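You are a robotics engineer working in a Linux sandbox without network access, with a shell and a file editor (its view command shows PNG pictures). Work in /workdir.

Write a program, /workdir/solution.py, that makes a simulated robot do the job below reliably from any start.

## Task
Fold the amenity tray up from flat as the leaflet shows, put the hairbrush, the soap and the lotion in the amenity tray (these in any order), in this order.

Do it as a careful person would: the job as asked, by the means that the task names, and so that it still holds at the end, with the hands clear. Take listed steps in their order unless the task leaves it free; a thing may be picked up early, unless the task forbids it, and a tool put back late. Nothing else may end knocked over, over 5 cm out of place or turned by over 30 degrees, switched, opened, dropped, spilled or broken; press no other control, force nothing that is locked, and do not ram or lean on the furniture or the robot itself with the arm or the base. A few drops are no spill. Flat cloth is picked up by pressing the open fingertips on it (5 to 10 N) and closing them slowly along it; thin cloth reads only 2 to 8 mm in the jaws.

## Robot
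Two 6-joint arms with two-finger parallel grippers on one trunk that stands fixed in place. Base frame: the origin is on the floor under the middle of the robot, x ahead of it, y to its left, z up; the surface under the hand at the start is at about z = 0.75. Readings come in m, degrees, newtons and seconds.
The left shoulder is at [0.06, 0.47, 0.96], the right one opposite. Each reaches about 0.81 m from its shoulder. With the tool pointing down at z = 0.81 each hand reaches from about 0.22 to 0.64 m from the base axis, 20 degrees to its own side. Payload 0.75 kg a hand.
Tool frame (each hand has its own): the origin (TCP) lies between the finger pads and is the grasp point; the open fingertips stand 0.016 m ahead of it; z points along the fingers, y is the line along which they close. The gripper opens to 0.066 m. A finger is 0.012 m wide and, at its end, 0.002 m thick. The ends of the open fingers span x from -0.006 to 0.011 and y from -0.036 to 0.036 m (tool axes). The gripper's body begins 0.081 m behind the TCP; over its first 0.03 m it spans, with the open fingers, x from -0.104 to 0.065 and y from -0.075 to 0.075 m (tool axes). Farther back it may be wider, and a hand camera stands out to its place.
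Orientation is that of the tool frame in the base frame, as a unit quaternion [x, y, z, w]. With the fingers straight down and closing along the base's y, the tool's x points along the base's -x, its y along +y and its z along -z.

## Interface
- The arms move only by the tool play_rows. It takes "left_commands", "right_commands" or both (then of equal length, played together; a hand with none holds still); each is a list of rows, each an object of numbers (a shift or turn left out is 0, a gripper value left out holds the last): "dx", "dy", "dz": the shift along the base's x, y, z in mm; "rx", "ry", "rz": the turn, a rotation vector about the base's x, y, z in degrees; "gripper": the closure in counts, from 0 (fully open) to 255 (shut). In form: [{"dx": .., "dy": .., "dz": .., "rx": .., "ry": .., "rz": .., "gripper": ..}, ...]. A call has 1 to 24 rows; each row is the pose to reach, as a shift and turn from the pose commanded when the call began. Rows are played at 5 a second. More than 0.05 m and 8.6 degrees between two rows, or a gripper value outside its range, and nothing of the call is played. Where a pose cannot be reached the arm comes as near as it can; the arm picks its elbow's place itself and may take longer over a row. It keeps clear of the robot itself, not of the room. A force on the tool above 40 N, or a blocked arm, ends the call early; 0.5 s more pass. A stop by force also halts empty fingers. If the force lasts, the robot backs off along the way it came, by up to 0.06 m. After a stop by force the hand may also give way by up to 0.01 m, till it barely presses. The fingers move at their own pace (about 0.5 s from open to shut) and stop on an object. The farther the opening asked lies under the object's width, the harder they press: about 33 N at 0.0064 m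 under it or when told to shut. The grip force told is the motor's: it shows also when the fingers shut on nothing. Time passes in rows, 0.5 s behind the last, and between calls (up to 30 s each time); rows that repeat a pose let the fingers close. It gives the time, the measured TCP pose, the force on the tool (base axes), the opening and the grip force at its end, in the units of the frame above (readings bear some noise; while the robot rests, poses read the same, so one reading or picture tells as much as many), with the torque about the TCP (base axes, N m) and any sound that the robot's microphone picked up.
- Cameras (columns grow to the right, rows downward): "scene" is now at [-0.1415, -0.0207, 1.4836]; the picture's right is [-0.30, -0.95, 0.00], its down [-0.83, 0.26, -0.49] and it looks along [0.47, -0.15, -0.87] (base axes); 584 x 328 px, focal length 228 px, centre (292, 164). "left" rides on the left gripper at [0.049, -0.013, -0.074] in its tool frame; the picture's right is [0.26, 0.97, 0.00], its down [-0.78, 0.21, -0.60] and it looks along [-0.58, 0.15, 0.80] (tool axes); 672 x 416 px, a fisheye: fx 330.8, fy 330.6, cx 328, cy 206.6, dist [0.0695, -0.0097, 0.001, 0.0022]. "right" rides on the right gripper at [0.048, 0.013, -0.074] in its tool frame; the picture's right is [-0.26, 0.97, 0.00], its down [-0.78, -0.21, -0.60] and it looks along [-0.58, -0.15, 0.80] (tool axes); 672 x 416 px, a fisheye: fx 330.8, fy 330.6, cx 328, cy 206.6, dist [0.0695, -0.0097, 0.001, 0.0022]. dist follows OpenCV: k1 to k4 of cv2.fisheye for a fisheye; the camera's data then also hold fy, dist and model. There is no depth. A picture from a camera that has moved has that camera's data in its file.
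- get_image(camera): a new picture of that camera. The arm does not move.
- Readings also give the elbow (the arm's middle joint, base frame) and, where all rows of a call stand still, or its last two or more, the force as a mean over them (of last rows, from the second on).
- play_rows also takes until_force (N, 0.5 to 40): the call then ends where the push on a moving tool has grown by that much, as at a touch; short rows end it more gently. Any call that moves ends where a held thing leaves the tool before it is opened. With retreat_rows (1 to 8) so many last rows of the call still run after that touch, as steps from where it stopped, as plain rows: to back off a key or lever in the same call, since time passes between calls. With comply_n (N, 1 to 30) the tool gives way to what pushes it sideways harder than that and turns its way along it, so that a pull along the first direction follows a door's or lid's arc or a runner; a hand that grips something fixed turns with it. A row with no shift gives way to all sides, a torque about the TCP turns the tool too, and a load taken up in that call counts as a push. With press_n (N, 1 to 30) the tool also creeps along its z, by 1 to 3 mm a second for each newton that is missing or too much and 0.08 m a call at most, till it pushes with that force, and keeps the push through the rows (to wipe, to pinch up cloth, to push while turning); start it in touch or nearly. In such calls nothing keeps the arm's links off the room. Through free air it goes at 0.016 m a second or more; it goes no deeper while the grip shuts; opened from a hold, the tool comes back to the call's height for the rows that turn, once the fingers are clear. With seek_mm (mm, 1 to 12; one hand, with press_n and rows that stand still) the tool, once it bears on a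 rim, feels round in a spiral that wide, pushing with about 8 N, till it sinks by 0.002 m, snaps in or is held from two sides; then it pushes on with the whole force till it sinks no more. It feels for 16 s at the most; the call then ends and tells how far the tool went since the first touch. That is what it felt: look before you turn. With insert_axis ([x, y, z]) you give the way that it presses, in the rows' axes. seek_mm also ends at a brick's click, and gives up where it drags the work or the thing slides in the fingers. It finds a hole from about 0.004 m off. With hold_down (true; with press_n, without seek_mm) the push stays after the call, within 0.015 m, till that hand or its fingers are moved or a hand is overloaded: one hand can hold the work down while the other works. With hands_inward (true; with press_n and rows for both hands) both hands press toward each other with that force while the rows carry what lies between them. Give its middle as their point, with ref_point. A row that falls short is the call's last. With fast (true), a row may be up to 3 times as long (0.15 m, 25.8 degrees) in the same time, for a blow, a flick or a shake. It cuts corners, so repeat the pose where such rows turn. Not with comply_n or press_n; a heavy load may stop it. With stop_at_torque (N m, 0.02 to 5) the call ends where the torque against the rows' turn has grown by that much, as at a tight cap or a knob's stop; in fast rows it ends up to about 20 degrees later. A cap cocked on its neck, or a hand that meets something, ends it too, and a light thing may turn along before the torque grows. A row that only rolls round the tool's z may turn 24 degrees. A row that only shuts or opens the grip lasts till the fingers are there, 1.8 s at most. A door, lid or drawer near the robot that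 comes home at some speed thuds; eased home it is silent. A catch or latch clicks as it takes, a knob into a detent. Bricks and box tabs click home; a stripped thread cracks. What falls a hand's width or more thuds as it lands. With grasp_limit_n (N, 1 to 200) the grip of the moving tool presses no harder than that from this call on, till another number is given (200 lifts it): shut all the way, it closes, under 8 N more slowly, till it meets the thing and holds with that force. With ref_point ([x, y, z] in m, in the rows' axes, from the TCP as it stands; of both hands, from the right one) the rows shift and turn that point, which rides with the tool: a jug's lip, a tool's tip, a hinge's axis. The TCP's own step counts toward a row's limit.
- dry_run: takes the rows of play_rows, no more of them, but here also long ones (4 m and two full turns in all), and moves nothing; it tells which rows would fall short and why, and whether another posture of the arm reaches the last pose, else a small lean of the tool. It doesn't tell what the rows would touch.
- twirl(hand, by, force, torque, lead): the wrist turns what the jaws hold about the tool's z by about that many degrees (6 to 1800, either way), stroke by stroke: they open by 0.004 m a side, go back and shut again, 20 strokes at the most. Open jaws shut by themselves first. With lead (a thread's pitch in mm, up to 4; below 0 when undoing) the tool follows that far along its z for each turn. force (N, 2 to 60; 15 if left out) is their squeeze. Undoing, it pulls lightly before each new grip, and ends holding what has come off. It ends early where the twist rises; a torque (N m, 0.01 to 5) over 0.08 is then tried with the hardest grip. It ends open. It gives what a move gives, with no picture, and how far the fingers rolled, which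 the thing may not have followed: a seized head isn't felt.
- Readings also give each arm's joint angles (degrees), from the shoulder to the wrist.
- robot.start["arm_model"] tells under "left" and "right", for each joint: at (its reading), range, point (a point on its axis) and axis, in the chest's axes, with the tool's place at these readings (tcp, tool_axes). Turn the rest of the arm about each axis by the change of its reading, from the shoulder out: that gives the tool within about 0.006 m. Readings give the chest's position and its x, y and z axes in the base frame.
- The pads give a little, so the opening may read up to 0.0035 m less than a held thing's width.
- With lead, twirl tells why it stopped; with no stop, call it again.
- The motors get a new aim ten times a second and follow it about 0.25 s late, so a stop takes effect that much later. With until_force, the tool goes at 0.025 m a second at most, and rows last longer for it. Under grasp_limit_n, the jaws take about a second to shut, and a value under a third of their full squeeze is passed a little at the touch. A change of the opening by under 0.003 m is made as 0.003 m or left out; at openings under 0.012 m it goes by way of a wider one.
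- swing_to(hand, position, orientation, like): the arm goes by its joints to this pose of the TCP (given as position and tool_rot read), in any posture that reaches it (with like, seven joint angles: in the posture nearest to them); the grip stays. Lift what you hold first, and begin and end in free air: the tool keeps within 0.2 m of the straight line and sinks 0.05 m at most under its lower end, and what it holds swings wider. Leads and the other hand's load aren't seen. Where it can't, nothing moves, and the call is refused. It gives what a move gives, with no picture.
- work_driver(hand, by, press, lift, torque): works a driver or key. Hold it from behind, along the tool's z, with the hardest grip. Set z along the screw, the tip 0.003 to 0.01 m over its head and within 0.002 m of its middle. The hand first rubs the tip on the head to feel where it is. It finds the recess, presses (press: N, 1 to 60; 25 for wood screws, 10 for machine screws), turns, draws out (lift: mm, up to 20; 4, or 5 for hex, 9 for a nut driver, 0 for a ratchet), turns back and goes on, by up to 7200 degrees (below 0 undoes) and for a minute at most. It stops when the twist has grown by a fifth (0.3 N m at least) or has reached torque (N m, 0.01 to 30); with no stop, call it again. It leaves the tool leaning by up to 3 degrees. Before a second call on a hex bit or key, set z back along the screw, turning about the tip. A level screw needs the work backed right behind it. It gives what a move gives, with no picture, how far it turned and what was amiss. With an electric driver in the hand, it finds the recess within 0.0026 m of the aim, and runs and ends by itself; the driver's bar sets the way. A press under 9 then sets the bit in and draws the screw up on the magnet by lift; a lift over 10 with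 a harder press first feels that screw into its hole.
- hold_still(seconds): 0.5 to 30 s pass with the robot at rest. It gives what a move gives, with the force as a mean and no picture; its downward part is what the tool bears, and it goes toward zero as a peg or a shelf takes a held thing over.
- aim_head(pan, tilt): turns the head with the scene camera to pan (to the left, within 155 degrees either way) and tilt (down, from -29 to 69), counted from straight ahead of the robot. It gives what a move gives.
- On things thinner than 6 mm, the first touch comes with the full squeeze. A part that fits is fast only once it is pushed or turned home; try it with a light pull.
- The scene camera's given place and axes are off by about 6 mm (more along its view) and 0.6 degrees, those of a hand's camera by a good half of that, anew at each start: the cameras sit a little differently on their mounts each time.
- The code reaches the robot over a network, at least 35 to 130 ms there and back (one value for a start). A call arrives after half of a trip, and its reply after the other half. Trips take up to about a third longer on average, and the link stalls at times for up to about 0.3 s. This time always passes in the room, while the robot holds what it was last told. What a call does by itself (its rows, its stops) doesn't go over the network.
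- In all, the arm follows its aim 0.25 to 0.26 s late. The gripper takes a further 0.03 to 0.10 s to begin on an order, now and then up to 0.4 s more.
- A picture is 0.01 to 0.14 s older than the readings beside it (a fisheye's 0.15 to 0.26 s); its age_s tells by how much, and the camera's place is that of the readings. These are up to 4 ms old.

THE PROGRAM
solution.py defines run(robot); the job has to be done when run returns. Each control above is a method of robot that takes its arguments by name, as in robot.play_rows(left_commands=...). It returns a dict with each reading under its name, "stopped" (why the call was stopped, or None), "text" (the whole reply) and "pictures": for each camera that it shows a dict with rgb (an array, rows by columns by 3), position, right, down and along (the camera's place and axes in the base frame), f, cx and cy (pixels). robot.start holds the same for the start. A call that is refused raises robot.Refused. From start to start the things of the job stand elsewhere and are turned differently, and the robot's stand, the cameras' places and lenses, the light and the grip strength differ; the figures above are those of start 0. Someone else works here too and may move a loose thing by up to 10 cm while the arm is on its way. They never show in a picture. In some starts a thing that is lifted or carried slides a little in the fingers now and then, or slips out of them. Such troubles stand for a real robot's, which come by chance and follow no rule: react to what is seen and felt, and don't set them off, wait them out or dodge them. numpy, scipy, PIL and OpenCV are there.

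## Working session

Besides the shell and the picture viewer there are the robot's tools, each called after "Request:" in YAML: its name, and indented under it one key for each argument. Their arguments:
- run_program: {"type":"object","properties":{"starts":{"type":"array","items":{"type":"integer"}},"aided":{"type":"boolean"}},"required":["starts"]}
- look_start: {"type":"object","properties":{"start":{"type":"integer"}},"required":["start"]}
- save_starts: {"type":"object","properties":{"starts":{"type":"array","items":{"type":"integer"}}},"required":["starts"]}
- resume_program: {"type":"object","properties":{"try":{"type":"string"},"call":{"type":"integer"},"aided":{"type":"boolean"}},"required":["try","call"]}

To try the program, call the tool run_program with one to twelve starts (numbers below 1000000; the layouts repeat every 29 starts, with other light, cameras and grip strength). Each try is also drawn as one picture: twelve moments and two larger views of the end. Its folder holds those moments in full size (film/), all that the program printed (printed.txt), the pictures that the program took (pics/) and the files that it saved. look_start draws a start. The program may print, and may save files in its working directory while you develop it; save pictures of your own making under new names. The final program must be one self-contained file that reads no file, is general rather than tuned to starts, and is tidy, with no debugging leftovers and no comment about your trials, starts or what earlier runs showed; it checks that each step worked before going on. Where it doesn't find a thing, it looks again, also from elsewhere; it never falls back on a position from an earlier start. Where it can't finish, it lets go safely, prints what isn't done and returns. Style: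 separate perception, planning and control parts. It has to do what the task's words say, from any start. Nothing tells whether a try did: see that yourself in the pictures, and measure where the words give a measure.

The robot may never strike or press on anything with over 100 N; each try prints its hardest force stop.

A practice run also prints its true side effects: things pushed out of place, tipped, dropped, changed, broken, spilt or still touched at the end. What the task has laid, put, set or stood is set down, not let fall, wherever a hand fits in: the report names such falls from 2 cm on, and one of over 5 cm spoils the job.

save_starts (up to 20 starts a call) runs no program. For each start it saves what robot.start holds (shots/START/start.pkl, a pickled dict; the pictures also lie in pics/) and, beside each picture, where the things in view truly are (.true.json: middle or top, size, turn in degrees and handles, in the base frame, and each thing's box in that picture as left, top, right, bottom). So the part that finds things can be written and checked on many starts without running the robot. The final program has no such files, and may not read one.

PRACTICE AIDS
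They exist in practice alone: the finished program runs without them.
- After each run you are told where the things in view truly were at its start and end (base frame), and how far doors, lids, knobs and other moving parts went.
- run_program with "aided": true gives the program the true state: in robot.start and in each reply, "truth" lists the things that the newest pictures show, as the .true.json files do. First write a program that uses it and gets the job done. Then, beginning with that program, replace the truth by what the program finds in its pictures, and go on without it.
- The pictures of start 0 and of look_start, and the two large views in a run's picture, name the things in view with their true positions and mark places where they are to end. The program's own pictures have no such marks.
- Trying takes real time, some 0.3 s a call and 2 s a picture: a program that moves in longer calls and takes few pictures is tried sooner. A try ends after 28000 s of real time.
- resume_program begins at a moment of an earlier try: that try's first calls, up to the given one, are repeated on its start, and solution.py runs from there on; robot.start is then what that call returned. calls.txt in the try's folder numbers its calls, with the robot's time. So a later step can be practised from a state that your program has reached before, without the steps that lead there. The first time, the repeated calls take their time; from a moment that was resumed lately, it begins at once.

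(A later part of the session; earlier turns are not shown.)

```bash
cd /workdir; cat dev/p4_planning.py
```

```text
# ======================================================================================
# Planning
# ======================================================================================

class Setback(Exception):
    """A step did not go as planned, or cannot be planned."""


class Slip(Setback):
    """What the fingers held has left them."""

    def __init__(self, row):
        super().__init__("what the fingers held has left them")
        self.row = row


@dataclass
class Waypoint:
    """A pose of the fingertips, with the opening and the force that they are to exert there.

    aside is how far along the tool's y from their middle that force acts.
    """
    pose: Pose
    opening: float = None
    push: np.ndarray = field(default_factory=lambda: np.zeros(3))
    aside: float = 0.0

    def raised(self, by):
        return Waypoint(self.pose.shifted(Z * by), self.opening)


def placed(frame, waypoints):
    return [replace(w, pose=frame @ w.pose, push=frame.R @ w.push) for w in waypoints]


def tool_at(point, z, x):
    """The pose that has the middle between the fingertips at a point."""
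    R = axes_from(z, x)
    return Pose(R, point - R[:, 0] * TIP_MIDDLE)


def leaning(toward, angle):
    """Where the fingers point when the hand leans toward a side."""
    return -Z * cosd(angle) - toward * sind(angle)


def heading(angle):
    return vec(cosd(angle), sind(angle), 0)


def reachable(chain, waypoints, margin=8.0):
    """Whether an arm can pass through the waypoints without unwinding its wrist."""
    if not all(chain.reaches(w.pose, margin) for w in waypoints):
        return False
    return np.abs(np.diff([chain.solve(w.pose) for w in waypoints], axis=0)).max(initial=0) < 150


def clearance(waypoints, points, fingers=True):
    return min(hand_gap(w.pose, w.opening, points, fingers) for w in waypoints)


def first(options, failure):
    for option in options:
        return option
    raise Setback(failure)


class Scene:
    """What is known of the table and the things on it."""

    def __init__(self, bench, tray, items):
        self.bench, self.tray, self.items = bench, tray, {item.name: item for item in items}

    def surroundings(self, without=()):
        """Points on everything but the tray."""
        return np.vstack([self.bench.fixed, *(item.skin() for name, item in self.items.items() if name not in without)])

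    def everything(self, without=()):
        return np.vstack([self.surroundings(without), self.tray.skin()])

    def packed(self):
        return [name for name, item in self.items.items() if holds(self.tray, item)]

    def shift_tray(self, pose):
        """Moves the tray with what lies in it."""
        for name in self.packed():
            self.items[name] = self.items[name].at(pose @ self.tray.pose.inverse() @ self.items[name].pose)
        self.tray = self.tray.at(pose)

    def room_gauge(self):
        """Gives a function that tells how much room the tray would have on the table at some poses."""
        points = self.surroundings(self.packed())
        tree = cKDTree(points[points[:, 2] < TABLE + 30, :2])
        outline = self.tray.at(Pose()).skin()[::2]
        return lambda *poses: min(tree.query(pose(outline)[:, :2], distance_upper_bound=40)[0].min(initial=40)
                                  for pose in poses)


def holds(tray, item):
    """Whether an item lies within the walls of the folded tray and low in it."""
    local = tray.pose.inverse()(np.vstack(item.solids()))
    return np.all(np.abs(local[:, :2]) < INSIDE + 5) and local[:, 2].min() < 12


# ---- Free flight and looking ----------------------------------------------------------

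def rest_pose(chain):
    return Pose(axes_from(-Z, -X), (270, chain.shoulder.p[1], TABLE + 260))


def plan_flight(chain, start, goal, opening, obstacles):
    """Waypoints through free air: straight if that is clear, else higher or nearer to the shoulder."""
    def room(poses):
        return min(min(hand_gap(pose, opening, obstacles), hand_skin(pose, opening)[:, 2].min() - TABLE) for pose in poses)

    def withdrawn(pose, up, back):
        return pose.shifted(Z * up + back * unit((chain.shoulder.p - pose.p) * (1, 1, 0)))

    needed = min(12.0, room([start, goal]) - 1)
    routes = [[]] + [[withdrawn(start, up, back), withdrawn(goal, up, back)]
                     for back in (0, 50, 110) for up in (30, 70, 120)] + [[withdrawn(start, 90, 50), rest_pose(chain)]]
    best = None
    for route in routes:
        stops = [start, *route, goal]
        poses = [pose for a, b in zip(stops, stops[1:]) for pose in chain.way(a, b)]
        if all(chain.reaches(pose) for pose in poses):
            gap = room(poses)
            if gap >= needed:
                return [Waypoint(pose, opening) for pose in poses]
            best = max(best or (gap, poses), (gap, poses), key=lambda pair: pair[0])
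    if best is None or best[0] < min(3.0, needed - 3):
        raise Setback("there is no clear way for the hand")
    return [Waypoint(pose, opening) for pose in best[1]]


def plan_retreat(chain, start):
    """Waypoints back along the fingers and up, to above the tray's rim."""
    rise = max(0.0, TABLE + 110 - start.p[2])
    back = start.shifted(-start.R[:, 2] * min(rise, 12) + Z * min(rise, 4))
    for inward in (0, 20, 50, 90):
        up = back.shifted(Z * rise + inward * unit((chain.shoulder.p - start.p) * (1, 1, 0)))
        if chain.reaches(up):
            return [Waypoint(back), Waypoint(up)]
    return [Waypoint(back)]


def viewpoint(chain, mount, target, distance, roll, obstacles, side=0.0, lean=5.0):
    """A pose from which a hand's camera sees the target ahead of its open fingers; None if there is none.

    The hand leans toward its shoulder as far as it has to, and by side to the left of that.
    """
    inward = unit((chain.shoulder.p - target) * (1, 1, 0))
    sight = unit(vec(-0.56, -0.1 * np.sign(mount.p[1]), 0.82))
    for farther, angle in itertools.product((0, 50, 110), np.arange(lean, 62, 6)):
        z = turn(inward * side) @ leaning(inward, angle)
        R = axes_from(z, turn(Z * roll) @ inward)
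        pose = Pose(R, target - R @ (sight * (distance + farther) + mount.p))
        steep = -(R @ sight)[2] > 0.55
        if (steep and pose.p[2] > TABLE + 85 and chain.reaches(pose, 14)
                and hand_gap(pose, FULL_OPENING, obstacles) > 22):
            return pose
    return None


def viewpoints(chain, mount, target, distance, obstacles, wishes):
    """Those of the wished views (roll, side, lean) that can be had."""
    poses = (viewpoint(chain, mount, target, distance, roll, obstacles, side, lean) for roll, side, lean in wishes)
    return (pose for pose in poses if pose is not None)


CALIBRATION_VIEWS = [(0, 0, -20), (-55, 15, 5), (-110, 0, 20), (0, 25, 5), (55, -15, 5), (110, 0, 20), (0, -25, 5),
                     (-140, 10, 30), (140, -10, 30), (-30, -10, 0), (30, 10, 0), (-80, -15, 10), (80, 15, 10)]
PAIR_VIEWS = [(-40, 0, -13), (40, 0, -13), (0, 20, -13), (0, -20, -13), (-90, 0, 0), (90, 0, 0), (-140, 0, 20), (140, 0, 20)]


# ---- Raising a panel from the table with one hand --------------------------------------

HOOKED = 30.0  # From this angle on, a panel's edge stays on the finger without being gripped.
CLOSING = 36.0  # From this angle between a panel and the jaws on, closing them folds it.


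@dataclass
class Jaw:
    """The fingers set across a crease: one is anchored behind it, the other works the panel beyond it.

    The frame, given in the tray's, lies under the crease with y toward the panel. The hand tilts about the anchored fingertip;
    it may also lean along the crease, on the fingertips' corners.
    """
    frame: Pose
    flip: int
    width: float
    lean: float = 0.0

    def at(self, anchor, tilt, span, opening=None, press=0.0, lift=0.0, grip=0.0):
        """The arm takes over as much of the grip's force as would make the anchored finger slip."""
        push = self.frame.R @ vec(0, -max(0.0, grip - press / 2), -press)
        middle = vec(0, -anchor, CARD + lift) + vec(0, cosd(tilt), sind(tilt)) * span / 2
        corner = Pose.about(X * (TIP_MIDDLE - TIP_HALF_WIDTH * np.sign(self.lean)), Y * self.lean)
        return Waypoint(self.frame @ tool_at(middle, leaning(-Y, tilt), self.flip * X) @ corner,
                        span if opening is None else max(0.0, opening), push, self.flip * span / 2)

    def anchor(self, angle):
        """How far behind the crease the one finger can stand while the other clears the panel's edge."""
        return min(46.0, FULL_OPENING - 3.2 - self.width * cosd(angle) - CARD / 2 * sind(angle))

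    def span(self, anchor, tilt, angle):
        """The opening at which the working finger touches the panel."""
        face = (np.linspace(0, self.width, 200)[:, None] * vec(cosd(angle), sind(angle))
                + CARD / 2 * vec(sind(angle), -cosd(angle) - 1) + (anchor, 0))
        depth = face @ vec(-sind(tilt), cosd(tilt))
        return (face @ vec(cosd(tilt), sind(tilt)) - 0.1 * depth)[depth >= min(0, depth.max())].max()

    def profile(self, anchor, angle, tilt, most, goal):
        """Pairs of the panel's angle and the hand's tilt: the edge is levered up till the jaws can close on it."""
        pairs = [(angle, tilt)]
        depth = self.width * sind(angle - tilt) - anchor * sind(tilt)
        while angle - tilt < CLOSING + 4 and tilt < most:
            tilt = min(tilt + 2.5, most)
            angle = tilt + np.degrees(np.arcsin((depth + anchor * sind(tilt)) / self.width))
            pairs.append((angle, tilt))
        if pairs[0][0] > HOOKED and angle - tilt >= CLOSING:
            most = max(tilt, min(most, 42))
            top = goal if anchor > 32 else min(134, most + 84 + max(0, anchor - 18))
            pairs += [(a, min(most, tilt + 0.7 * max(0, a - max(angle, tilt + 55))))
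                      for a in np.linspace(angle, top, int((top - angle) / 3.5) + 2)[1:]]
        return pairs

    def stroke(self, anchor, profile, grip):
        """Waypoints along a profile; with a grip, the fingers keep to the edge with that force while they lever it."""
        angles, tilts = np.transpose(profile)
        spans = vec(*(self.span(anchor, tilt, angle) - 0.5 for angle, tilt in profile))
        squeezes = 14 if grip else np.interp(angles, (110, 145), (3.5, 9))
        presses = np.interp(angles, (20, 60, 115, 145), (27, 22, 18, 24))
        return [self.at(anchor, *values, grip=grip)
                for values in zip(tilts, spans, np.minimum.accumulate(spans - squeezes), presses)]

    def release(self, anchor, profile):
        """Waypoints that let the panel spring back while the card is still held down.

        The hand comes upright before it rises, as card clings to a fingertip that has pressed it at a slant.
        """
        back = [(angle, tilt) for angle, tilt in profile[::-2] if angle - tilt > CLOSING + 10] or profile[-1:]
        spans = [min(FULL_OPENING, self.span(anchor, tilt, angle) + 2) for angle, tilt in back]
        return [*(self.at(anchor, tilt, span, press=8) for (_, tilt), span in zip(back, spans)),
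                self.at(anchor, back[-1][1], FULL_OPENING, press=4), self.at(anchor, back[-1][1] / 2, FULL_OPENING, press=2),
                self.at(anchor, 0, FULL_OPENING)]

    def stance(self, pose, opening):
        """The anchor and the tilt that a pose in the tray's frame amounts to."""
        local = self.frame.inverse() @ pose
        tilt = bearing(*-self.flip * local.R[1:, 1])
        return opening / 2 * cosd(tilt) - local(X * TIP_MIDDLE)[1], tilt


HOVER = 75.0


FLAP_JAW = Jaw(Pose.level(TOP_HINGE, 0, 0, -90), -1, FLAP_WIDTH)


def wall_jaw(chain, tray, side, surroundings, margin=8.0):
    """How the hand can be set on a long wall so that it can make all its strokes; None if it cannot."""
    for wanted, lean in ((margin + 14, 0), (margin + 14, 10), (margin, 0), (margin, 10), (margin, 17)):
        options = []
        for station, flip, sign in itertools.product((0, 30, -30, 60, -60), SIDES, SIDES if lean else [0]):
            jaw = Jaw(Pose.level(station, side * WALL_HINGE, 0, 90 - 90 * side), flip, WALL_WIDTH, sign * lean)
            keys = placed(tray.pose, [jaw.at(15, -3, 66, lift=HOVER), *(jaw.at(15, tilt, 62) for tilt in (-3, 20, 28, 34, 40, 46)),
                                      *(jaw.at(46, tilt, 66 - tilt) for tilt in (42, 34, 27, 20, 0))])
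            if reachable(chain, keys, wanted) and clearance(keys, surroundings) > 12 + margin / 2:
                options.append((abs(station) + abs(chain.solve(keys[0].pose)[5]) / 10, jaw))
        if options:
            return min(options, key=lambda option: option[0])[1]
    return None


def wall_profile(jaw, tray, side, anchor, tilt, goal):
    """The farthest stroke that keeps the hand's body off the other long wall."""
    other = tray.skin(without=[name for name in PANELS if name != ("wall", -side)])
    angle = max(0.0, tray.folds["wall", side])
    needed = np.interp(tray.folds["wall", -side], (40, 60), (4.5, 8.5))
    for most in (46, 42, 40, 38, 36, 34, 32, 29) if angle > 6 else (27,):
        profile = jaw.profile(anchor, angle, tilt, most, goal)
        if clearance(jaw.stroke(anchor, profile, 0), other, fingers=False) > needed:
            break
    return profile


def plan_drag(chain, scene):
    """The hand's place on the flat blank and the shortest shift after which both long walls can be raised."""
    tray, room, surroundings = scene.tray, scene.room_gauge(), scene.surroundings()
    needed = min(14.0, room(tray.pose) - 1)
    shifts = sorted(box_corners(np.arange(-160, 161, 20), np.arange(-160, 261, 20), [0]), key=np.linalg.norm)
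    inward = unit((chain.shoulder.p - tray.pose.p) * (1, 1, 0))

    def options():
        for margin, shift in itertools.product((22, 14), shifts[1:]):
            goal = tray.at(tray.pose.shifted(shift))
            if not scene.bench.carries(goal.pose) or room(*(tray.pose.shifted(shift * k / 4) for k in range(1, 5))) < needed:
                continue
            if all(wall_jaw(chain, goal, side, surroundings, margin) for side in SIDES):
                for lean in (0, 12, 24, 36):
                    press = Waypoint(tool_at(tray.pose.p + Z * CARD, leaning(inward, lean), inward), 60.0)
                    keys = [press.raised(HOVER), press, Waypoint(press.pose.shifted(shift), 60.0)]
                    if reachable(chain, keys, 20) and clearance(keys, surroundings) > 12:
                        yield press, shift

    return first(options(), "the blank cannot be brought within reach")


# ---- Closing the end at the tray's +x; all waypoints are in the tray's frame -------------

def ear_grip(side, angle, opening=0.0):
    up, inward = vec(0, side * cosd(89), sind(89)), vec(0, -side * sind(89), cosd(89))
    along = X * cosd(angle) + inward * sind(angle)
    point = vec(EAR_HINGE, side * WALL_HINGE, CARD / 2) + 22 * up + 31 * along
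    return Waypoint(tool_at(point, side * along * sind(10) - up * cosd(10), -side * along), opening)
< truncated lines 318-324 >
... outer=False):
    """Both fingers in the tray's middle plane; x and z are those of the inner fingertip, or of the outer one."""
    middle = vec(x, 0, z) + vec(cosd(lean), 0, -sind(lean)) * (-span if outer else span) / 2
    return Waypoint(tool_at(middle, leaning(X, lean), Y), max(0.0, span - squeeze), vec(push[0], 0, push[1]))


def raising_pass():
    """The outer finger slides under the end's flap, stands it up and breaks the crease at its top."""
    def finger(x, z, lean, push=(0, 0)):
        return astride(x, z, lean, 50, push=push, outer=True)

    approach = [finger(215, 75, 55), finger(215, 10, 55)]
    slide = [finger(212, 2.5, 55), finger(190, 2.5, 55)]
    lift = [finger(OUTER_HINGE + r * cosd(a), 1.5 + r * sind(a), lean, (-sind(a), cosd(a)))
            for a, r, lean in ((12, 88, 55), (28, 78, 52), (45, 71, 48), (65, 68, 42), (88, 68, 36))]
    bend = [finger(OUTER_HINGE - 19.3 * sind(a), 49.5 + 19.3 * cosd(a), 32, (-4.7 * cosd(a), -4.7 * sind(a)))
            for a in (15, 35, 55, 75, 95)]
    leave = [finger(86, 64, 32), finger(105, 72, 35), finger(135, 66, 40), finger(160, 55, 40),
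             finger(200, 70, 40), finger(200, 110, 40)]
    return approach, slide, lift, bend, leave


def rolling_pass():
    """The fingers stand astride the end wall; the inner one rolls the flap over and pinches it home.

    The hand leans more and more while it pinches, which draws the flap up and its tabs off the floor.
    """
    approach = [astride(150, 115, 30, 46), astride(150, 84, 30, 46)]
    roll = [astride(122, 78, 30, 46), astride(84, 72, 30, 48, 0, (-1.3, 0)), astride(57, 57, 28, 49, 0, (-1.3, -1.3)),
            astride(55, 38, 20, 48, 0, (0, -2)), astride(60, 23, 10, 41, 1, (0, -2)), astride(68, 13, 1, 32, 1.5, (0, -0.7))]
    pinch = [astride(100, 12, lean, span, squeeze, outer=True)
             for lean, span, squeeze in ((-4, 27, 2), (-3, 25, 5), (1, 22, 8), (5, 18, 10), (8, 14, 14))]
    return approach, roll, pinch


def seating_grip(lean=0.0, opening=0.0, press=0.0):
    return Waypoint(tool_at(vec(94.5, 0, 12), leaning(X, lean), Y), opening, -press * Z)


def ridge_press(height=RIM_HEIGHT, press=0.0):
    return Waypoint(tool_at(vec(93, 0, height), -Z, -X), 56.0, -press * Z)


def end_routines():
    """Key waypoints of each unbroken stretch of work on an end."""
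    jaw = FLAP_JAW
    return [[jaw.at(10, -2, 66, lift=HOVER), jaw.at(10, -2, 66), jaw.at(10, 31, 62)],
            *([ear_grip(side, -45, 66).raised(HOVER), *(ear_grip(side, a) for a in (-45, 0, 45, 95, 125, 150))] for side in SIDES),
            sum(raising_pass(), [])[::2], sum(rolling_pass(), []) + [seating_grip(-12), seating_grip().raised(HOVER)],
            [ridge_press(), ridge_press().raised(50)]]


END_ROUTINES = end_routines()
WATCH = ear_grip(1, 0, FULL_OPENING).raised(HOVER)


def holding_poses(tray):
    """Where the shut fingers of the other hand can press the floor down meanwhile, the best first."""
    worker = np.vstack([hand_skin(w.pose, w.opening) for routine in END_ROUTINES for w in routine])
    worker, card = worker[worker[:, 0] < 60], tray.at(Pose()).skin(without=["floor"])
    found = []
    for x, y, lean, toward, roll in itertools.product((-16, -26, -36, -46, -58, -70), (0, -20, 20), range(15, 51, 5),
                                                      (180, 160, 140, 120, 200), range(0, 360, 45)):
        pose = tool_at(vec(x, y, CARD), leaning(heading(toward), lean), heading(toward + roll))
        if pose(BODY_SKIN)[:, 2].min() > 12:
            gap = min(hand_gap(pose, 0, card) - 1, 6)
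            if gap > 0 and (gap := min(gap, hand_gap(pose, 0, worker) - 5)) > 0:
                found.append((lean + 2 * max(0, -40 - x) + abs(y) / 4 - 5 * gap, Waypoint(pose, 0.0, Z * min(-15, x * 0.3))))
    return [hold for _, hold in sorted(found, key=lambda pair: pair[0])]


def plan_hold(chain, frame, holds, surroundings, margin=4.0):
    """The waypoint that holds the tray down and one above it to come from; None if there is none."""
    for hold in holds:
        if chain.spare_reach(frame @ hold.pose) > margin + 2:
            hold, = placed(frame, [hold])
            keys = [hold, Waypoint(hold.pose.shifted(-hold.pose.R[:, 2] * 40 + Z * 50), 0.0)]
            if reachable(chain, keys, margin) and clearance(keys, surroundings) > 6 + margin / 2:
                return keys
    return None


def workable(worker, holder, frame, holds, surroundings, margin):
    routines = [placed(frame, routine) for routine in END_ROUTINES]
    return (all(reachable(worker, routine, margin) for routine in routines)
            and plan_hold(holder, frame, holds, surroundings, margin) is not None
            and all(clearance(routine, surroundings) > 4 + margin / 2 for routine in routines))


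def work_poses(worker, holder, scene, holds):
    """Poses of the tray at which its +x end can be closed, the best first."""
    room, surroundings = scene.room_gauge(), scene.surroundings()
    grid = box_corners(np.arange(345, 540, 10), np.arange(45, 345, 10), np.arange(50, 111, 7.5))
    frames = (Pose.level(x, y, TABLE, yaw) for x, y, yaw in
              sorted(grid, key=lambda pose: np.linalg.norm((pose - (400, 130, 85)) * (1, 0.7, 1.5))))
    frames = [frame for frame in frames if scene.bench.carries(frame.shifted(-X * 5)) and room(frame) > 10]
    for margin in (18, 11, 6):
        for frame in frames:
            if room(frame) > margin and workable(worker, holder, frame, holds, surroundings, margin):
                yield frame


# ---- Carrying the tray by a long wall ----------------------------------------------------

def carrying_grips():
    return [Waypoint(tool_at(vec(station, side * WALL_HINGE, 26), leaning(X, lean), flip * X), 34.0)
            for station, lean in ((0, 0), (40, 0), (-40, 0), (35, 22), (-35, -22))
            for side, flip in itertools.product(SIDES, SIDES)]


def plan_carry(chain, scene, goals):
    """A grip in the tray's frame and the tray's poses on a clear way to one of the goals."""
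    start, room, surroundings = scene.tray.pose, scene.room_gauge(), scene.surroundings()
    needed = min(12.0, room(start) - 2)
    spots = box_corners(np.arange(380, 521, 35), np.arange(100, 381, 40), [TABLE])

    def way(goal, spot, swing):
        def slide(a, b, yaw):
            return [Pose.level(*p, yaw) for p in np.linspace(a, b, int(np.linalg.norm(b - a) / 20) + 2)[1:]]

        turning = [Pose.level(*spot, start.yaw + a) for a in np.linspace(0, swing, int(abs(swing) / 5) + 2)[1:]]
        return [start, *slide(start.p, spot, start.yaw), *turning, *slide(spot, goal.p, goal.yaw)]

    def options():
        for goal in goals:
            swing = wrap(goal.yaw - start.yaw)
            swings = [swing, swing - 360 * np.sign(swing)] if abs(swing) > 110 else [swing]
            detours = sorted([goal.p, start.p, *spots], key=lambda p: np.linalg.norm(p - start.p) + np.linalg.norm(p - goal.p))
            for spot, swing in itertools.product(detours[:24], swings):
                poses = way(goal, spot, swing)
                if room(*poses[::2]) < needed:
                    continue
                for grip in carrying_grips():
                    keys = [Waypoint(pose @ grip.pose, grip.opening) for pose in [*poses[::4], goal]]
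                    keys = [keys[0].raised(HOVER), *keys, keys[-1].raised(HOVER)]
                    if reachable(chain, keys) and clearance(keys, surroundings) > 10:
                        yield grip, poses

    return first(options(), "there is no clear way for the tray")



# ---- Packing -----------------------------------------------------------------------------

SLOTS = {"soap": vec(46, -17), "hairbrush": vec(-10, 29), "lotion": vec(-42, -20)}
FLOOR_GRID = box_corners(np.arange(-72, 73, 8), np.arange(-42, 43, 4), [0])[:, :2]
CRUISE = 96.0


@dataclass
class Move:
    """How an item is taken, and how it is put down; the latter, and the item as it then lies, in the tray's frame."""
    item: Item
    take: Waypoint
    put: Waypoint
    stowed: Item


def grasps(chain, item, obstacles, margin):
    """Poses of the hand in the item's footing, each with a waypoint at which the arm can take the item like that."""
    frame, (_, width, _) = item.footing()
    obstacles = obstacles[obstacles[:, 2] > frame.p[2] + 5]
    found = []
    for lean, flip in itertools.product((0, 12, 24, 35), SIDES):
        grasp = tool_at(Z * (42 if item.upright else 8), leaning(X, lean), flip * X)
        takes = [Waypoint(frame @ Pose.level(0, 0, 0, yaw) @ grasp, min(FULL_OPENING, width + spare))
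                 for spare in (24, 13) for yaw in range(0, 360, 30 if item.upright else 180)]
        for take in sorted(takes, key=lambda take: abs(chain.solve(take.pose)[5]) - 20 * take.opening):
            keys = [take.raised(height) for height in (CRUISE, 40, 0)]
            if reachable(chain, keys, 2 * margin) and clearance(keys, obstacles) > margin:
                found.append((grasp, take))
                break
    return found


def moves_to(slot, item, takes, tray, others, margin):
    """The moves that put an item at a slot of the tray, clear of its walls and of the other items in it.

    Beside a wall the hand tilts away from it, so that the item comes down on an edge and settles when it is let go.
    """
    frame, (_, width, _) = item.footing()
    beside = np.vstack([np.zeros((0, 3)), *(other.skin() for other in others)])
    obstacles, taken, moves = np.vstack([tray.skin(), beside]), cKDTree(beside[:, :2]), []
    for yaw in range(0, 360, 30 if item.upright else 90):
        footing = Pose.level(*slot, CARD, yaw)
        stowed = item.at(footing @ frame.inverse() @ item.pose)
        outline = stowed.skin()[:, :2]
        if min((INSIDE - np.abs(outline)).min(), taken.query(outline)[0].min() - 2) < margin:
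            continue
        for (grasp, take), tilt in itertools.product(takes, [0] if item.upright else (0, 9, -9, 18, -18)):
            put = Waypoint(footing @ Pose.about(-Y * np.sign(tilt) * width / 2, X * tilt) @ grasp, width + 6)
            gap = clearance([put, put.raised(25)], obstacles) - CARD / 2
            if gap > margin - 1:
                moves.append((2 * min(gap, 8) - abs(tilt) / 4 - 20 * (1 + put.pose.R[2, 2]), Move(item, take, put, stowed)))
    return [move for _, move in sorted(moves, key=lambda pair: -pair[0])]


class PackingPlan:
    """The ways in which the items that are still outside can go into the tray, in the four mirror images of one layout."""

    def __init__(self, chain, scene, order, margin):
        self.chain, self.scene, self.margin = chain, scene, margin
        self.surroundings = scene.surroundings(list(scene.items))
        takes = {name: grasps(chain, scene.items[name], scene.everything(order[:count + 1]), margin)
                 for count, name in enumerate(order)}
        self.layouts = [self.layout(takes, mirror) for mirror in itertools.product(SIDES, SIDES)] if all(takes.values()) else []

    def layout(self, takes, mirror):
        """For each item in turn, the moves to the free slot that is nearest to its own."""
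        frame, tray, stages = self.scene.tray.pose.inverse(), self.scene.tray.at(Pose()), []
        others = [item.at(frame @ item.pose) for name, item in self.scene.items.items() if name not in takes]
        for name, its_takes in takes.items():
            own = SLOTS[name] * mirror
            slots = [own, *sorted(FLOOR_GRID, key=lambda slot: np.linalg.norm((slot - own) * (1, 2)))]
            options = (moves_to(slot, self.scene.items[name], its_takes, tray, others, self.margin) for slot in slots)
            stages.append(next(filter(None, options), []))
            others += [move.stowed for move in stages[-1][:1]]
        return stages

    def fits(self, frame, move, spare):
        if self.chain.spare_reach(frame @ move.put.pose) < spare:
            return False
        keys = placed(frame, [move.put.raised(CRUISE), move.put])
        return reachable(self.chain, keys, spare) and clearance(keys, self.surroundings) > 8 + spare / 2

    def first_move(self, frame, spare):
        """The first move of a layout that the arm can reach in full with the tray at some pose; None if there is none."""
        for stages in self.layouts:
            if all(any(self.fits(frame, move, spare) for move in moves) for moves in stages):
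                return next(move for move in stages[0] if self.fits(frame, move, spare))
        return None

    def tray_poses(self):
        """Poses of the tray at which it can be packed, those near the arm's shoulder and near its present place first."""
        start, room = self.scene.tray.pose, self.scene.room_gauge()
        grid = box_corners(np.arange(340, 541, 20), np.arange(-60, 241, 20), start.yaw + np.arange(-90, 90, 15))
        frames = sorted((Pose.level(x, y, TABLE, yaw) for x, y, yaw in grid),
                        key=lambda frame: (2 * max(540, np.linalg.norm((frame.p - self.chain.shoulder.p)[:2]))
                                           + np.linalg.norm(frame.p - start.p) + abs(wrap(frame.yaw - start.yaw)) / 2))
        return (frame for frame in frames if self.scene.bench.carries(frame.shifted(-X * 15)) and room(frame) > 2 * self.margin
                and self.first_move(frame, 2 * self.margin + 4))


def plan_packing(packer, carrier, scene):
    """The next item's move or, where the tray has to be brought nearer first, the plan for that; the other is None."""
    outside = [name for name in SLOTS if name not in scene.packed()]
    for margin, count in itertools.product((6.0, 4.0, 2.5), range(len(outside))):
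        plan = PackingPlan(packer, scene, outside[count:] + outside[:count], margin)
        if move := plan.first_move(scene.tray.pose, margin):
            return move, None
        with contextlib.suppress(Setback):
            return None, plan_carry(carrier, scene, itertools.islice(plan.tray_poses(), 25) if plan.layouts else [])
    raise Setback("there is no way to get the " + " and the ".join(outside) + " into the tray")


def plan_transfer(chain, start, goal, load, obstacles, final_lift):
    """A way for a laden hand to above a goal that keeps as low as the things below allow, in case the load slips."""
    tree = cKDTree(obstacles)

    def clear(pose):
        return min(hand_gap(pose, goal.opening, obstacles), tree.query(pose(load))[0].min()) > 14 and chain.reaches(pose)

    def sinking(pose):
        return max(itertools.takewhile(lambda depth: clear(pose.shifted(-Z * depth)), np.arange(0, CRUISE - 15, 8)), default=0)

    end = goal.raised(CRUISE).pose
    begin = start.shifted(Z * (end.p[2] - start.p[2]))
    poses = [begin, *(waypoint.pose for waypoint in plan_flight(chain, begin, end, goal.opening, obstacles))]
    depths = ndimage.minimum_filter1d([*map(sinking, poses[:-1]), CRUISE - final_lift], 3)
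    return [Waypoint(pose.shifted(-Z * depth), 0.0) for pose, depth in zip(poses, depths)]
```

```bash
cd /workdir; cat dev/p5_control.py dev/p6_lookout.py
```

```text
# ======================================================================================
# Control
# ======================================================================================

ROW_KEYS = ("dx", "dy", "dz", "rx", "ry", "rz")
MAX_ROWS = 24
FULL_GRIP = 200
TIP_TO_TCP = Pose(p=(0, 0, -TIP_AHEAD))


class Arm:
    """One arm's state, and the commands that take it to true poses in spite of sag and friction."""

    def __init__(self, name, start):
        self.name = name
        chest = np.round(start["chest position"], 3)
        self.nominal = self.chain = Chain.from_model(start["arm_model"][name], chest)
        self.read(start)
        self.nominal_mount = self.mount = self.reported.inverse() @ reported_camera(start["pictures"][name])
        self.commanded = self.reported
        self.aim = Waypoint(self.pose, self.opening)
        self.accepted = self.commanded, self.aim
        self.slack = np.zeros(6)
        self.adrift = True

    def read(self, reply):
        R = Rotation.from_quat(reply[self.name + "_tool_rot"]).as_matrix()
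        self.reported = Pose(R, np.array(reply[self.name + "_position"]) * 1000 + TIP_AHEAD * R[:, 2])
        self.joints = self.nominal.solve(self.reported)
        self.opening = reply[self.name + "_gripper_width"] * 1000
        self.force = np.array(reply[self.name + "_wrist_force"])

    @property
    def pose(self):
        return self.chain.pose(self.joints)

    def command_for(self, waypoint):
        """The pose to command for the next waypoint, which becomes the arm's aim."""
        joints = self.chain.solve(waypoint.pose)
        self.slack = np.clip(self.slack + (joints - self.chain.solve(self.aim.pose)) / 0.04, -1, 1)
        self.aim = waypoint
        gravity, per_newton = self.nominal.loads(joints, Y * waypoint.aside)
        pushing = per_newton @ waypoint.push
        friction = (FRICTION + FRICTION_PER_NM * np.abs(gravity - pushing)) * self.slack
        return self.nominal.pose(joints - SAG_PER_NM * gravity + GIVE_PER_NM * pushing + friction)

    def recalibrate(self, chain, mount):
        self.aim = replace(self.aim, pose=chain.pose(self.chain.solve(self.aim.pose)))
        self.chain, self.mount = chain, mount

    def lose_track(self):
        """After a call that ended early the robot takes the measured pose for the commanded one."""
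        self.commanded = self.reported
        self.aim = Waypoint(self.pose, self.opening)

    def rows_for(self, waypoints):
        origin = self.commanded @ TIP_TO_TCP
        rows = []
        for waypoint in waypoints:
            self.commanded = self.command_for(waypoint)
            row = dict(zip(ROW_KEYS, map(float, origin.step_to(self.commanded @ TIP_TO_TCP))))
            row["gripper"] = int(round(255 * np.clip(1 - waypoint.opening / FULL_OPENING, 0, 1)))
            rows.append(row)
        return rows

    def steps_along(self, waypoints, stride):
        """Waypoints no farther apart than the stride, from the present aim on."""
        steps, last = [], self.aim
        for goal in waypoints:
            goal = replace(goal, opening=last.opening if goal.opening is None else goal.opening)
            way = last.pose.step_to(goal.pose)
            length = np.linalg.norm(way[:3]) + 1.3 * np.linalg.norm(goal.push - last.push)
            swing = np.abs(self.chain.solve(goal.pose) - self.chain.solve(last.pose)).max()
            count = int(np.ceil(max(length / stride, np.linalg.norm(way[3:]) / min(6.0, stride), min(swing, 160) / 9, 1)))
            for share in np.arange(1, count + 1) / count:
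                steps.append(Waypoint(last.pose.nudged(way * share), last.opening + share * (goal.opening - last.opening),
                                      last.push + share * (goal.push - last.push), goal.aside))
            last = goal
        return steps


class Rig:
    """The robot's arms, cameras and microphone."""

    def __init__(self, robot):
        self.robot = robot
        self.left, self.right = self.arms = [Arm(name, robot.start) for name in ("left", "right")]
        self.reply = robot.start
        self.heard_click = False
        self.head_error = np.zeros(3)

    def call(self, control, **arguments):
        """Calls a control; raises a setback if that ends early."""
        try:
            self.reply = getattr(self.robot, control)(**arguments)
        except self.robot.Refused as refusal:
            for arm in self.arms:
                arm.commanded, arm.aim = arm.accepted
            raise Setback(f"the robot refused a move ({refusal})") from refusal
        text = self.reply["text"]
        self.heard_click |= bool(re.search("heard.*click", text))
        stop = self.reply["stopped"] or ("out of reach" if "out of reach" in text else "")
        for arm in self.arms:
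            arm.read(self.reply)
            if stop and (arm.name + "_commands" in arguments or f"({arm.name} hand)" in text):
                arm.lose_track()
            arm.adrift |= bool(stop)
            arm.accepted = arm.commanded, arm.aim
        if "left the tool" in stop:
            raise Slip(int((re.findall(r"row (\d+)", stop) or [MAX_ROWS])[0]))
        if stop:
            raise Setback(f"a move was stopped ({stop})")

    def wait(self, seconds):
        self.call("hold_still", seconds=seconds)

    def anchor_commands(self, arm):
        """Repeats the present pose as an absolute command, from which the following rows are counted."""
        arm.commanded = arm.command_for(Waypoint(arm.pose, arm.aim.opening))
        tcp = arm.commanded @ TIP_TO_TCP
        self.call("swing_to", hand=arm.name, position=(tcp.p / 1000).tolist(),
                  orientation=Rotation.from_matrix(tcp.R).as_quat().tolist(),
                  like=list(self.reply[arm.name + "_joint angles"]))
        arm.adrift = False

    def move(self, arm, *waypoints, stride=20.0, laden=False, **options):
        """Follows the waypoints with at most stride between two rows.

        Card that gives way under the fingers ends a call just as a slip does; unless the hand is laden, it goes on.
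        """
        steps, slips = arm.steps_along(waypoints, stride), 0
        if not all(arm.chain.reaches(step.pose) for step in steps[len(steps) // 4:]):
            raise Setback(f"the {arm.name} arm cannot follow the path")
        while steps:
            batch, steps = steps[:MAX_ROWS], steps[MAX_ROWS:]
            try:
                self.call("play_rows", **{arm.name + "_commands": arm.rows_for(batch)}, **options)
            except Slip as slip:
                slips += 1
                if laden or slips > 4:
                    raise
                steps = arm.steps_along(batch[min(slip.row, len(batch)) - 1:], 20.0) + steps

    def grip(self, arm, opening, rows=2, **options):
        arm.aim = replace(arm.aim, opening=opening)
        self.move(arm, *[arm.aim] * rows, **options)

    def ease(self, arm, press):
        """Takes the squeeze off the fingers and, at the same moment, most of the push off the hand."""
        arm.aim = replace(arm.aim, push=unit(arm.aim.push) * press)
        self.grip(arm, min(FULL_OPENING, arm.opening + 1.5), rows=1, grasp_limit_n=FULL_GRIP)

    def fly(self, arm, pose, opening, obstacles):
        """Goes to a pose through free air."""
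        if arm.adrift:
            self.anchor_commands(arm)
        other, = (other for other in self.arms if other is not arm)
        obstacles = np.vstack([obstacles, hand_skin(other.pose, other.opening)])
        self.move(arm, *plan_flight(arm.chain, arm.aim.pose, pose, opening, obstacles), stride=30.0)

    def back_off(self, arm):
        """Takes the force off a hand, lets go and draws the hand out of whatever it is in."""
        self.move(arm, Waypoint(arm.pose, arm.opening), stride=12.0)
        self.grip(arm, min(FULL_OPENING, arm.opening + 14), grasp_limit_n=FULL_GRIP)
        self.move(arm, *plan_retreat(arm.chain, arm.aim.pose), stride=12.0)

    def look(self, arm):
        self.wait(0.5)
        picture = self.robot.get_image(camera=arm.name)["pictures"][arm.name]
        view = View(picture, arm.pose @ arm.mount)
        view.hide([arm.pose(piece) for piece in finger_pieces(arm.opening)], 3)
        return view

    def aim_head(self, pan, tilt):
        self.call("aim_head", pan=pan, tilt=tilt)

    def look_with_head(self):
        self.wait(0.5)
        picture = self.robot.get_image(camera="scene")["pictures"]["scene"]
        return View(picture, reported_camera(picture).shifted(-self.head_error))


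# ======================================================================================
# Looking for things
# ======================================================================================

HEAD_AIMS = [(0, 55), (-25, 52), (25, 52), (0, 42), (0, 66)]


class Lookout:
    """Finds the things with the robot's cameras and keeps the scene up to date."""

    def __init__(self, rig):
        self.rig = rig
        self.scene = None

    def fly(self, arm, pose, opening=FULL_OPENING, without=()):
        self.rig.fly(arm, pose, opening, self.scene.everything(without))

    def rest(self, *arms):
        for arm in arms:
            if np.linalg.norm(arm.aim.pose.p - rest_pose(arm.chain).p) > 30:
                self.fly(arm, rest_pose(arm.chain))

    def survey(self):
        """A first scene from the head's pictures: the blank and the two cartons."""
        for arm in self.rig.arms:
            self.rig.fly(arm, rest_pose(arm.chain), FULL_OPENING, np.zeros((0, 3)))
        for pan, tilt in HEAD_AIMS:
            self.rig.aim_head(pan, tilt)
            view = self.rig.look_with_head()
            blank, cartons = find_blank(view, on_table(Tray(Pose()), y=100), 520), find_cartons(view)
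            if blank and cartons:
                self.scene = Scene(Bench(view, blank, cartons, 90), blank, cartons)
                return
        raise Setback("the flat tray and the toiletries are not to be seen")

    def calibrate(self):
        """Measures both arms' errors on the flat blank, which has to lie still meanwhile."""
        self.survey()
        blank, sightings, finger_fits = self.scene.tray, [], {}
        for arm in self.rig.arms:
            views, count = [], len(sightings)
            for pose in viewpoints(arm.chain, arm.mount, blank.pose.p, 250, self.scene.everything(), CALIBRATION_VIEWS):
                self.fly(arm, pose)
                views.append(self.rig.look(arm))
                if fit := place_camera(views[-1], blank):
                    sightings.append(Sighting(arm.name, arm.joints, *fit))
                if len(sightings) == count + 7:
                    break
            if len(sightings) < count + 4:
                raise Setback(f"the {arm.name} hand's camera does not see the flat tray well")
            finger_fits[arm.name] = locate_mount(views, arm.mount, arm.opening)
            self.rest(arm)
        after = self.rig.look_with_head()
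        again = find_blank(after, blank, 130)
        if not again or np.abs(again.skin() - blank.skin()).max() > 5:
            raise Setback("the flat tray was moved while it was being measured")
        chains, mounts, pose = calibrate({arm.name: arm.nominal for arm in self.rig.arms},
                                         {arm.name: arm.nominal_mount for arm in self.rig.arms},
                                         finger_fits, sightings, blank.pose)
        for arm in self.rig.arms:
            arm.recalibrate(chains[arm.name], mounts[arm.name])
        self.rig.head_error += blank.pose.p - pose.p
        after.camera = after.camera.shifted(pose.p - blank.pose.p)
        cartons = find_cartons(after) or list(self.scene.items.values())
        self.scene = Scene(Bench(after, blank.at(pose), cartons, 90), blank.at(pose), cartons)

    def find_lotion(self):
        """Only a hand's camera tells the lotion from the table; once it is found, the space over the board is known."""
        lotion = next(item for item in ITEMS if item.round)
        self.sight_item(lotion.stances(np.mean([item.pose.p for item in self.scene.items.values()], axis=0))[0])
        self.rest(*self.rig.arms)
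        self.scene.bench = Bench(self.rig.look_with_head(), self.scene.tray, list(self.scene.items.values()), 0)

    def views_of(self, arm, target, distance, count=2):
        self.rest(*(other for other in self.rig.arms if other is not arm and not other.aim.push.any()))
        views = []
        for pose in itertools.islice(viewpoints(arm.chain, arm.mount, target, distance, self.scene.everything(), PAIR_VIEWS), count):
            self.fly(arm, pose)
            views.append(self.rig.look(arm))
        return views

    def places_to_look(self, thing):
        """Where a thing was, then where the head sees something like it, then places round about."""
        yield thing.pose.p
        self.rest(*self.rig.arms)
        for score, guess in candidates(self.rig.look_with_head(), [thing], 300, 180, 2):
            if score > 0.2:
                yield guess.pose.p
        for angle in range(0, 360, 90):
            yield thing.pose.p + 110 * heading(angle)

    def sight(self, arm, guess, distance, find):
        """Looks for a thing till a pair of views that are aimed at it shows it."""
        for place in self.places_to_look(guess):
            for _ in range(2):
                views = self.views_of(arm, place, distance)
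                if not views:
                    break
                thing, wrong = find(views, guess, place)
                if wrong > 3 * GOOD_FIT or np.linalg.norm(thing.pose.p - place) > 190:
                    break
                if np.linalg.norm(thing.pose.p - place) < 45:
                    return thing
                guess, place = thing, thing.pose.p
        raise Setback(f"the {guess.name} is not to be seen")

    def sight_tray(self, ranges=None, arm=None):
        """Measures where the tray lies and the angles of the creases that may have changed."""
        self.scene.tray = self.sight(arm or self.rig.left, self.scene.tray, 250, functools.partial(find_tray, ranges=ranges))

    def sight_item(self, guess):
        find = functools.partial(find_item, tray=self.scene.tray, bench=self.scene.bench)
        self.scene.items[guess.name] = self.sight(self.rig.right, guess, 210, find)

    def hover(self, arm, waypoint):
        """Brings a hand to a waypoint in the tray's frame and checks the tray from there."""
        self.fly(arm, self.scene.tray.pose @ waypoint.pose, waypoint.opening)
        self.confirm_tray(arm)

    def confirm_tray(self, arm):
        """Checks from close by that the tray still lies where it did, or very nearly."""
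        old = self.scene.tray
        tray, wrong = measure([self.rig.look(arm)], old, TRAY_NUDGE, least=0.02)
        shift = np.abs(tray.skin() - old.skin()).max()
        if wrong > 2 * GOOD_FIT or shift > 14:
            raise Setback("the tray has moved")
        if shift > 5:
            self.scene.tray = tray

    def confirm_item(self, arm, old):
        """Checks from close by that an item still lies where it did, or very nearly; gives it as it lies."""
        item, wrong = measure_item([self.rig.look(arm)], old, self.scene.tray, ITEM_NUDGE)
        if wrong > 3 * GOOD_FIT or np.abs(item.skin() - old.skin()).max() > 9:
            raise Setback(f"the {old.name} has moved")
        return item
```

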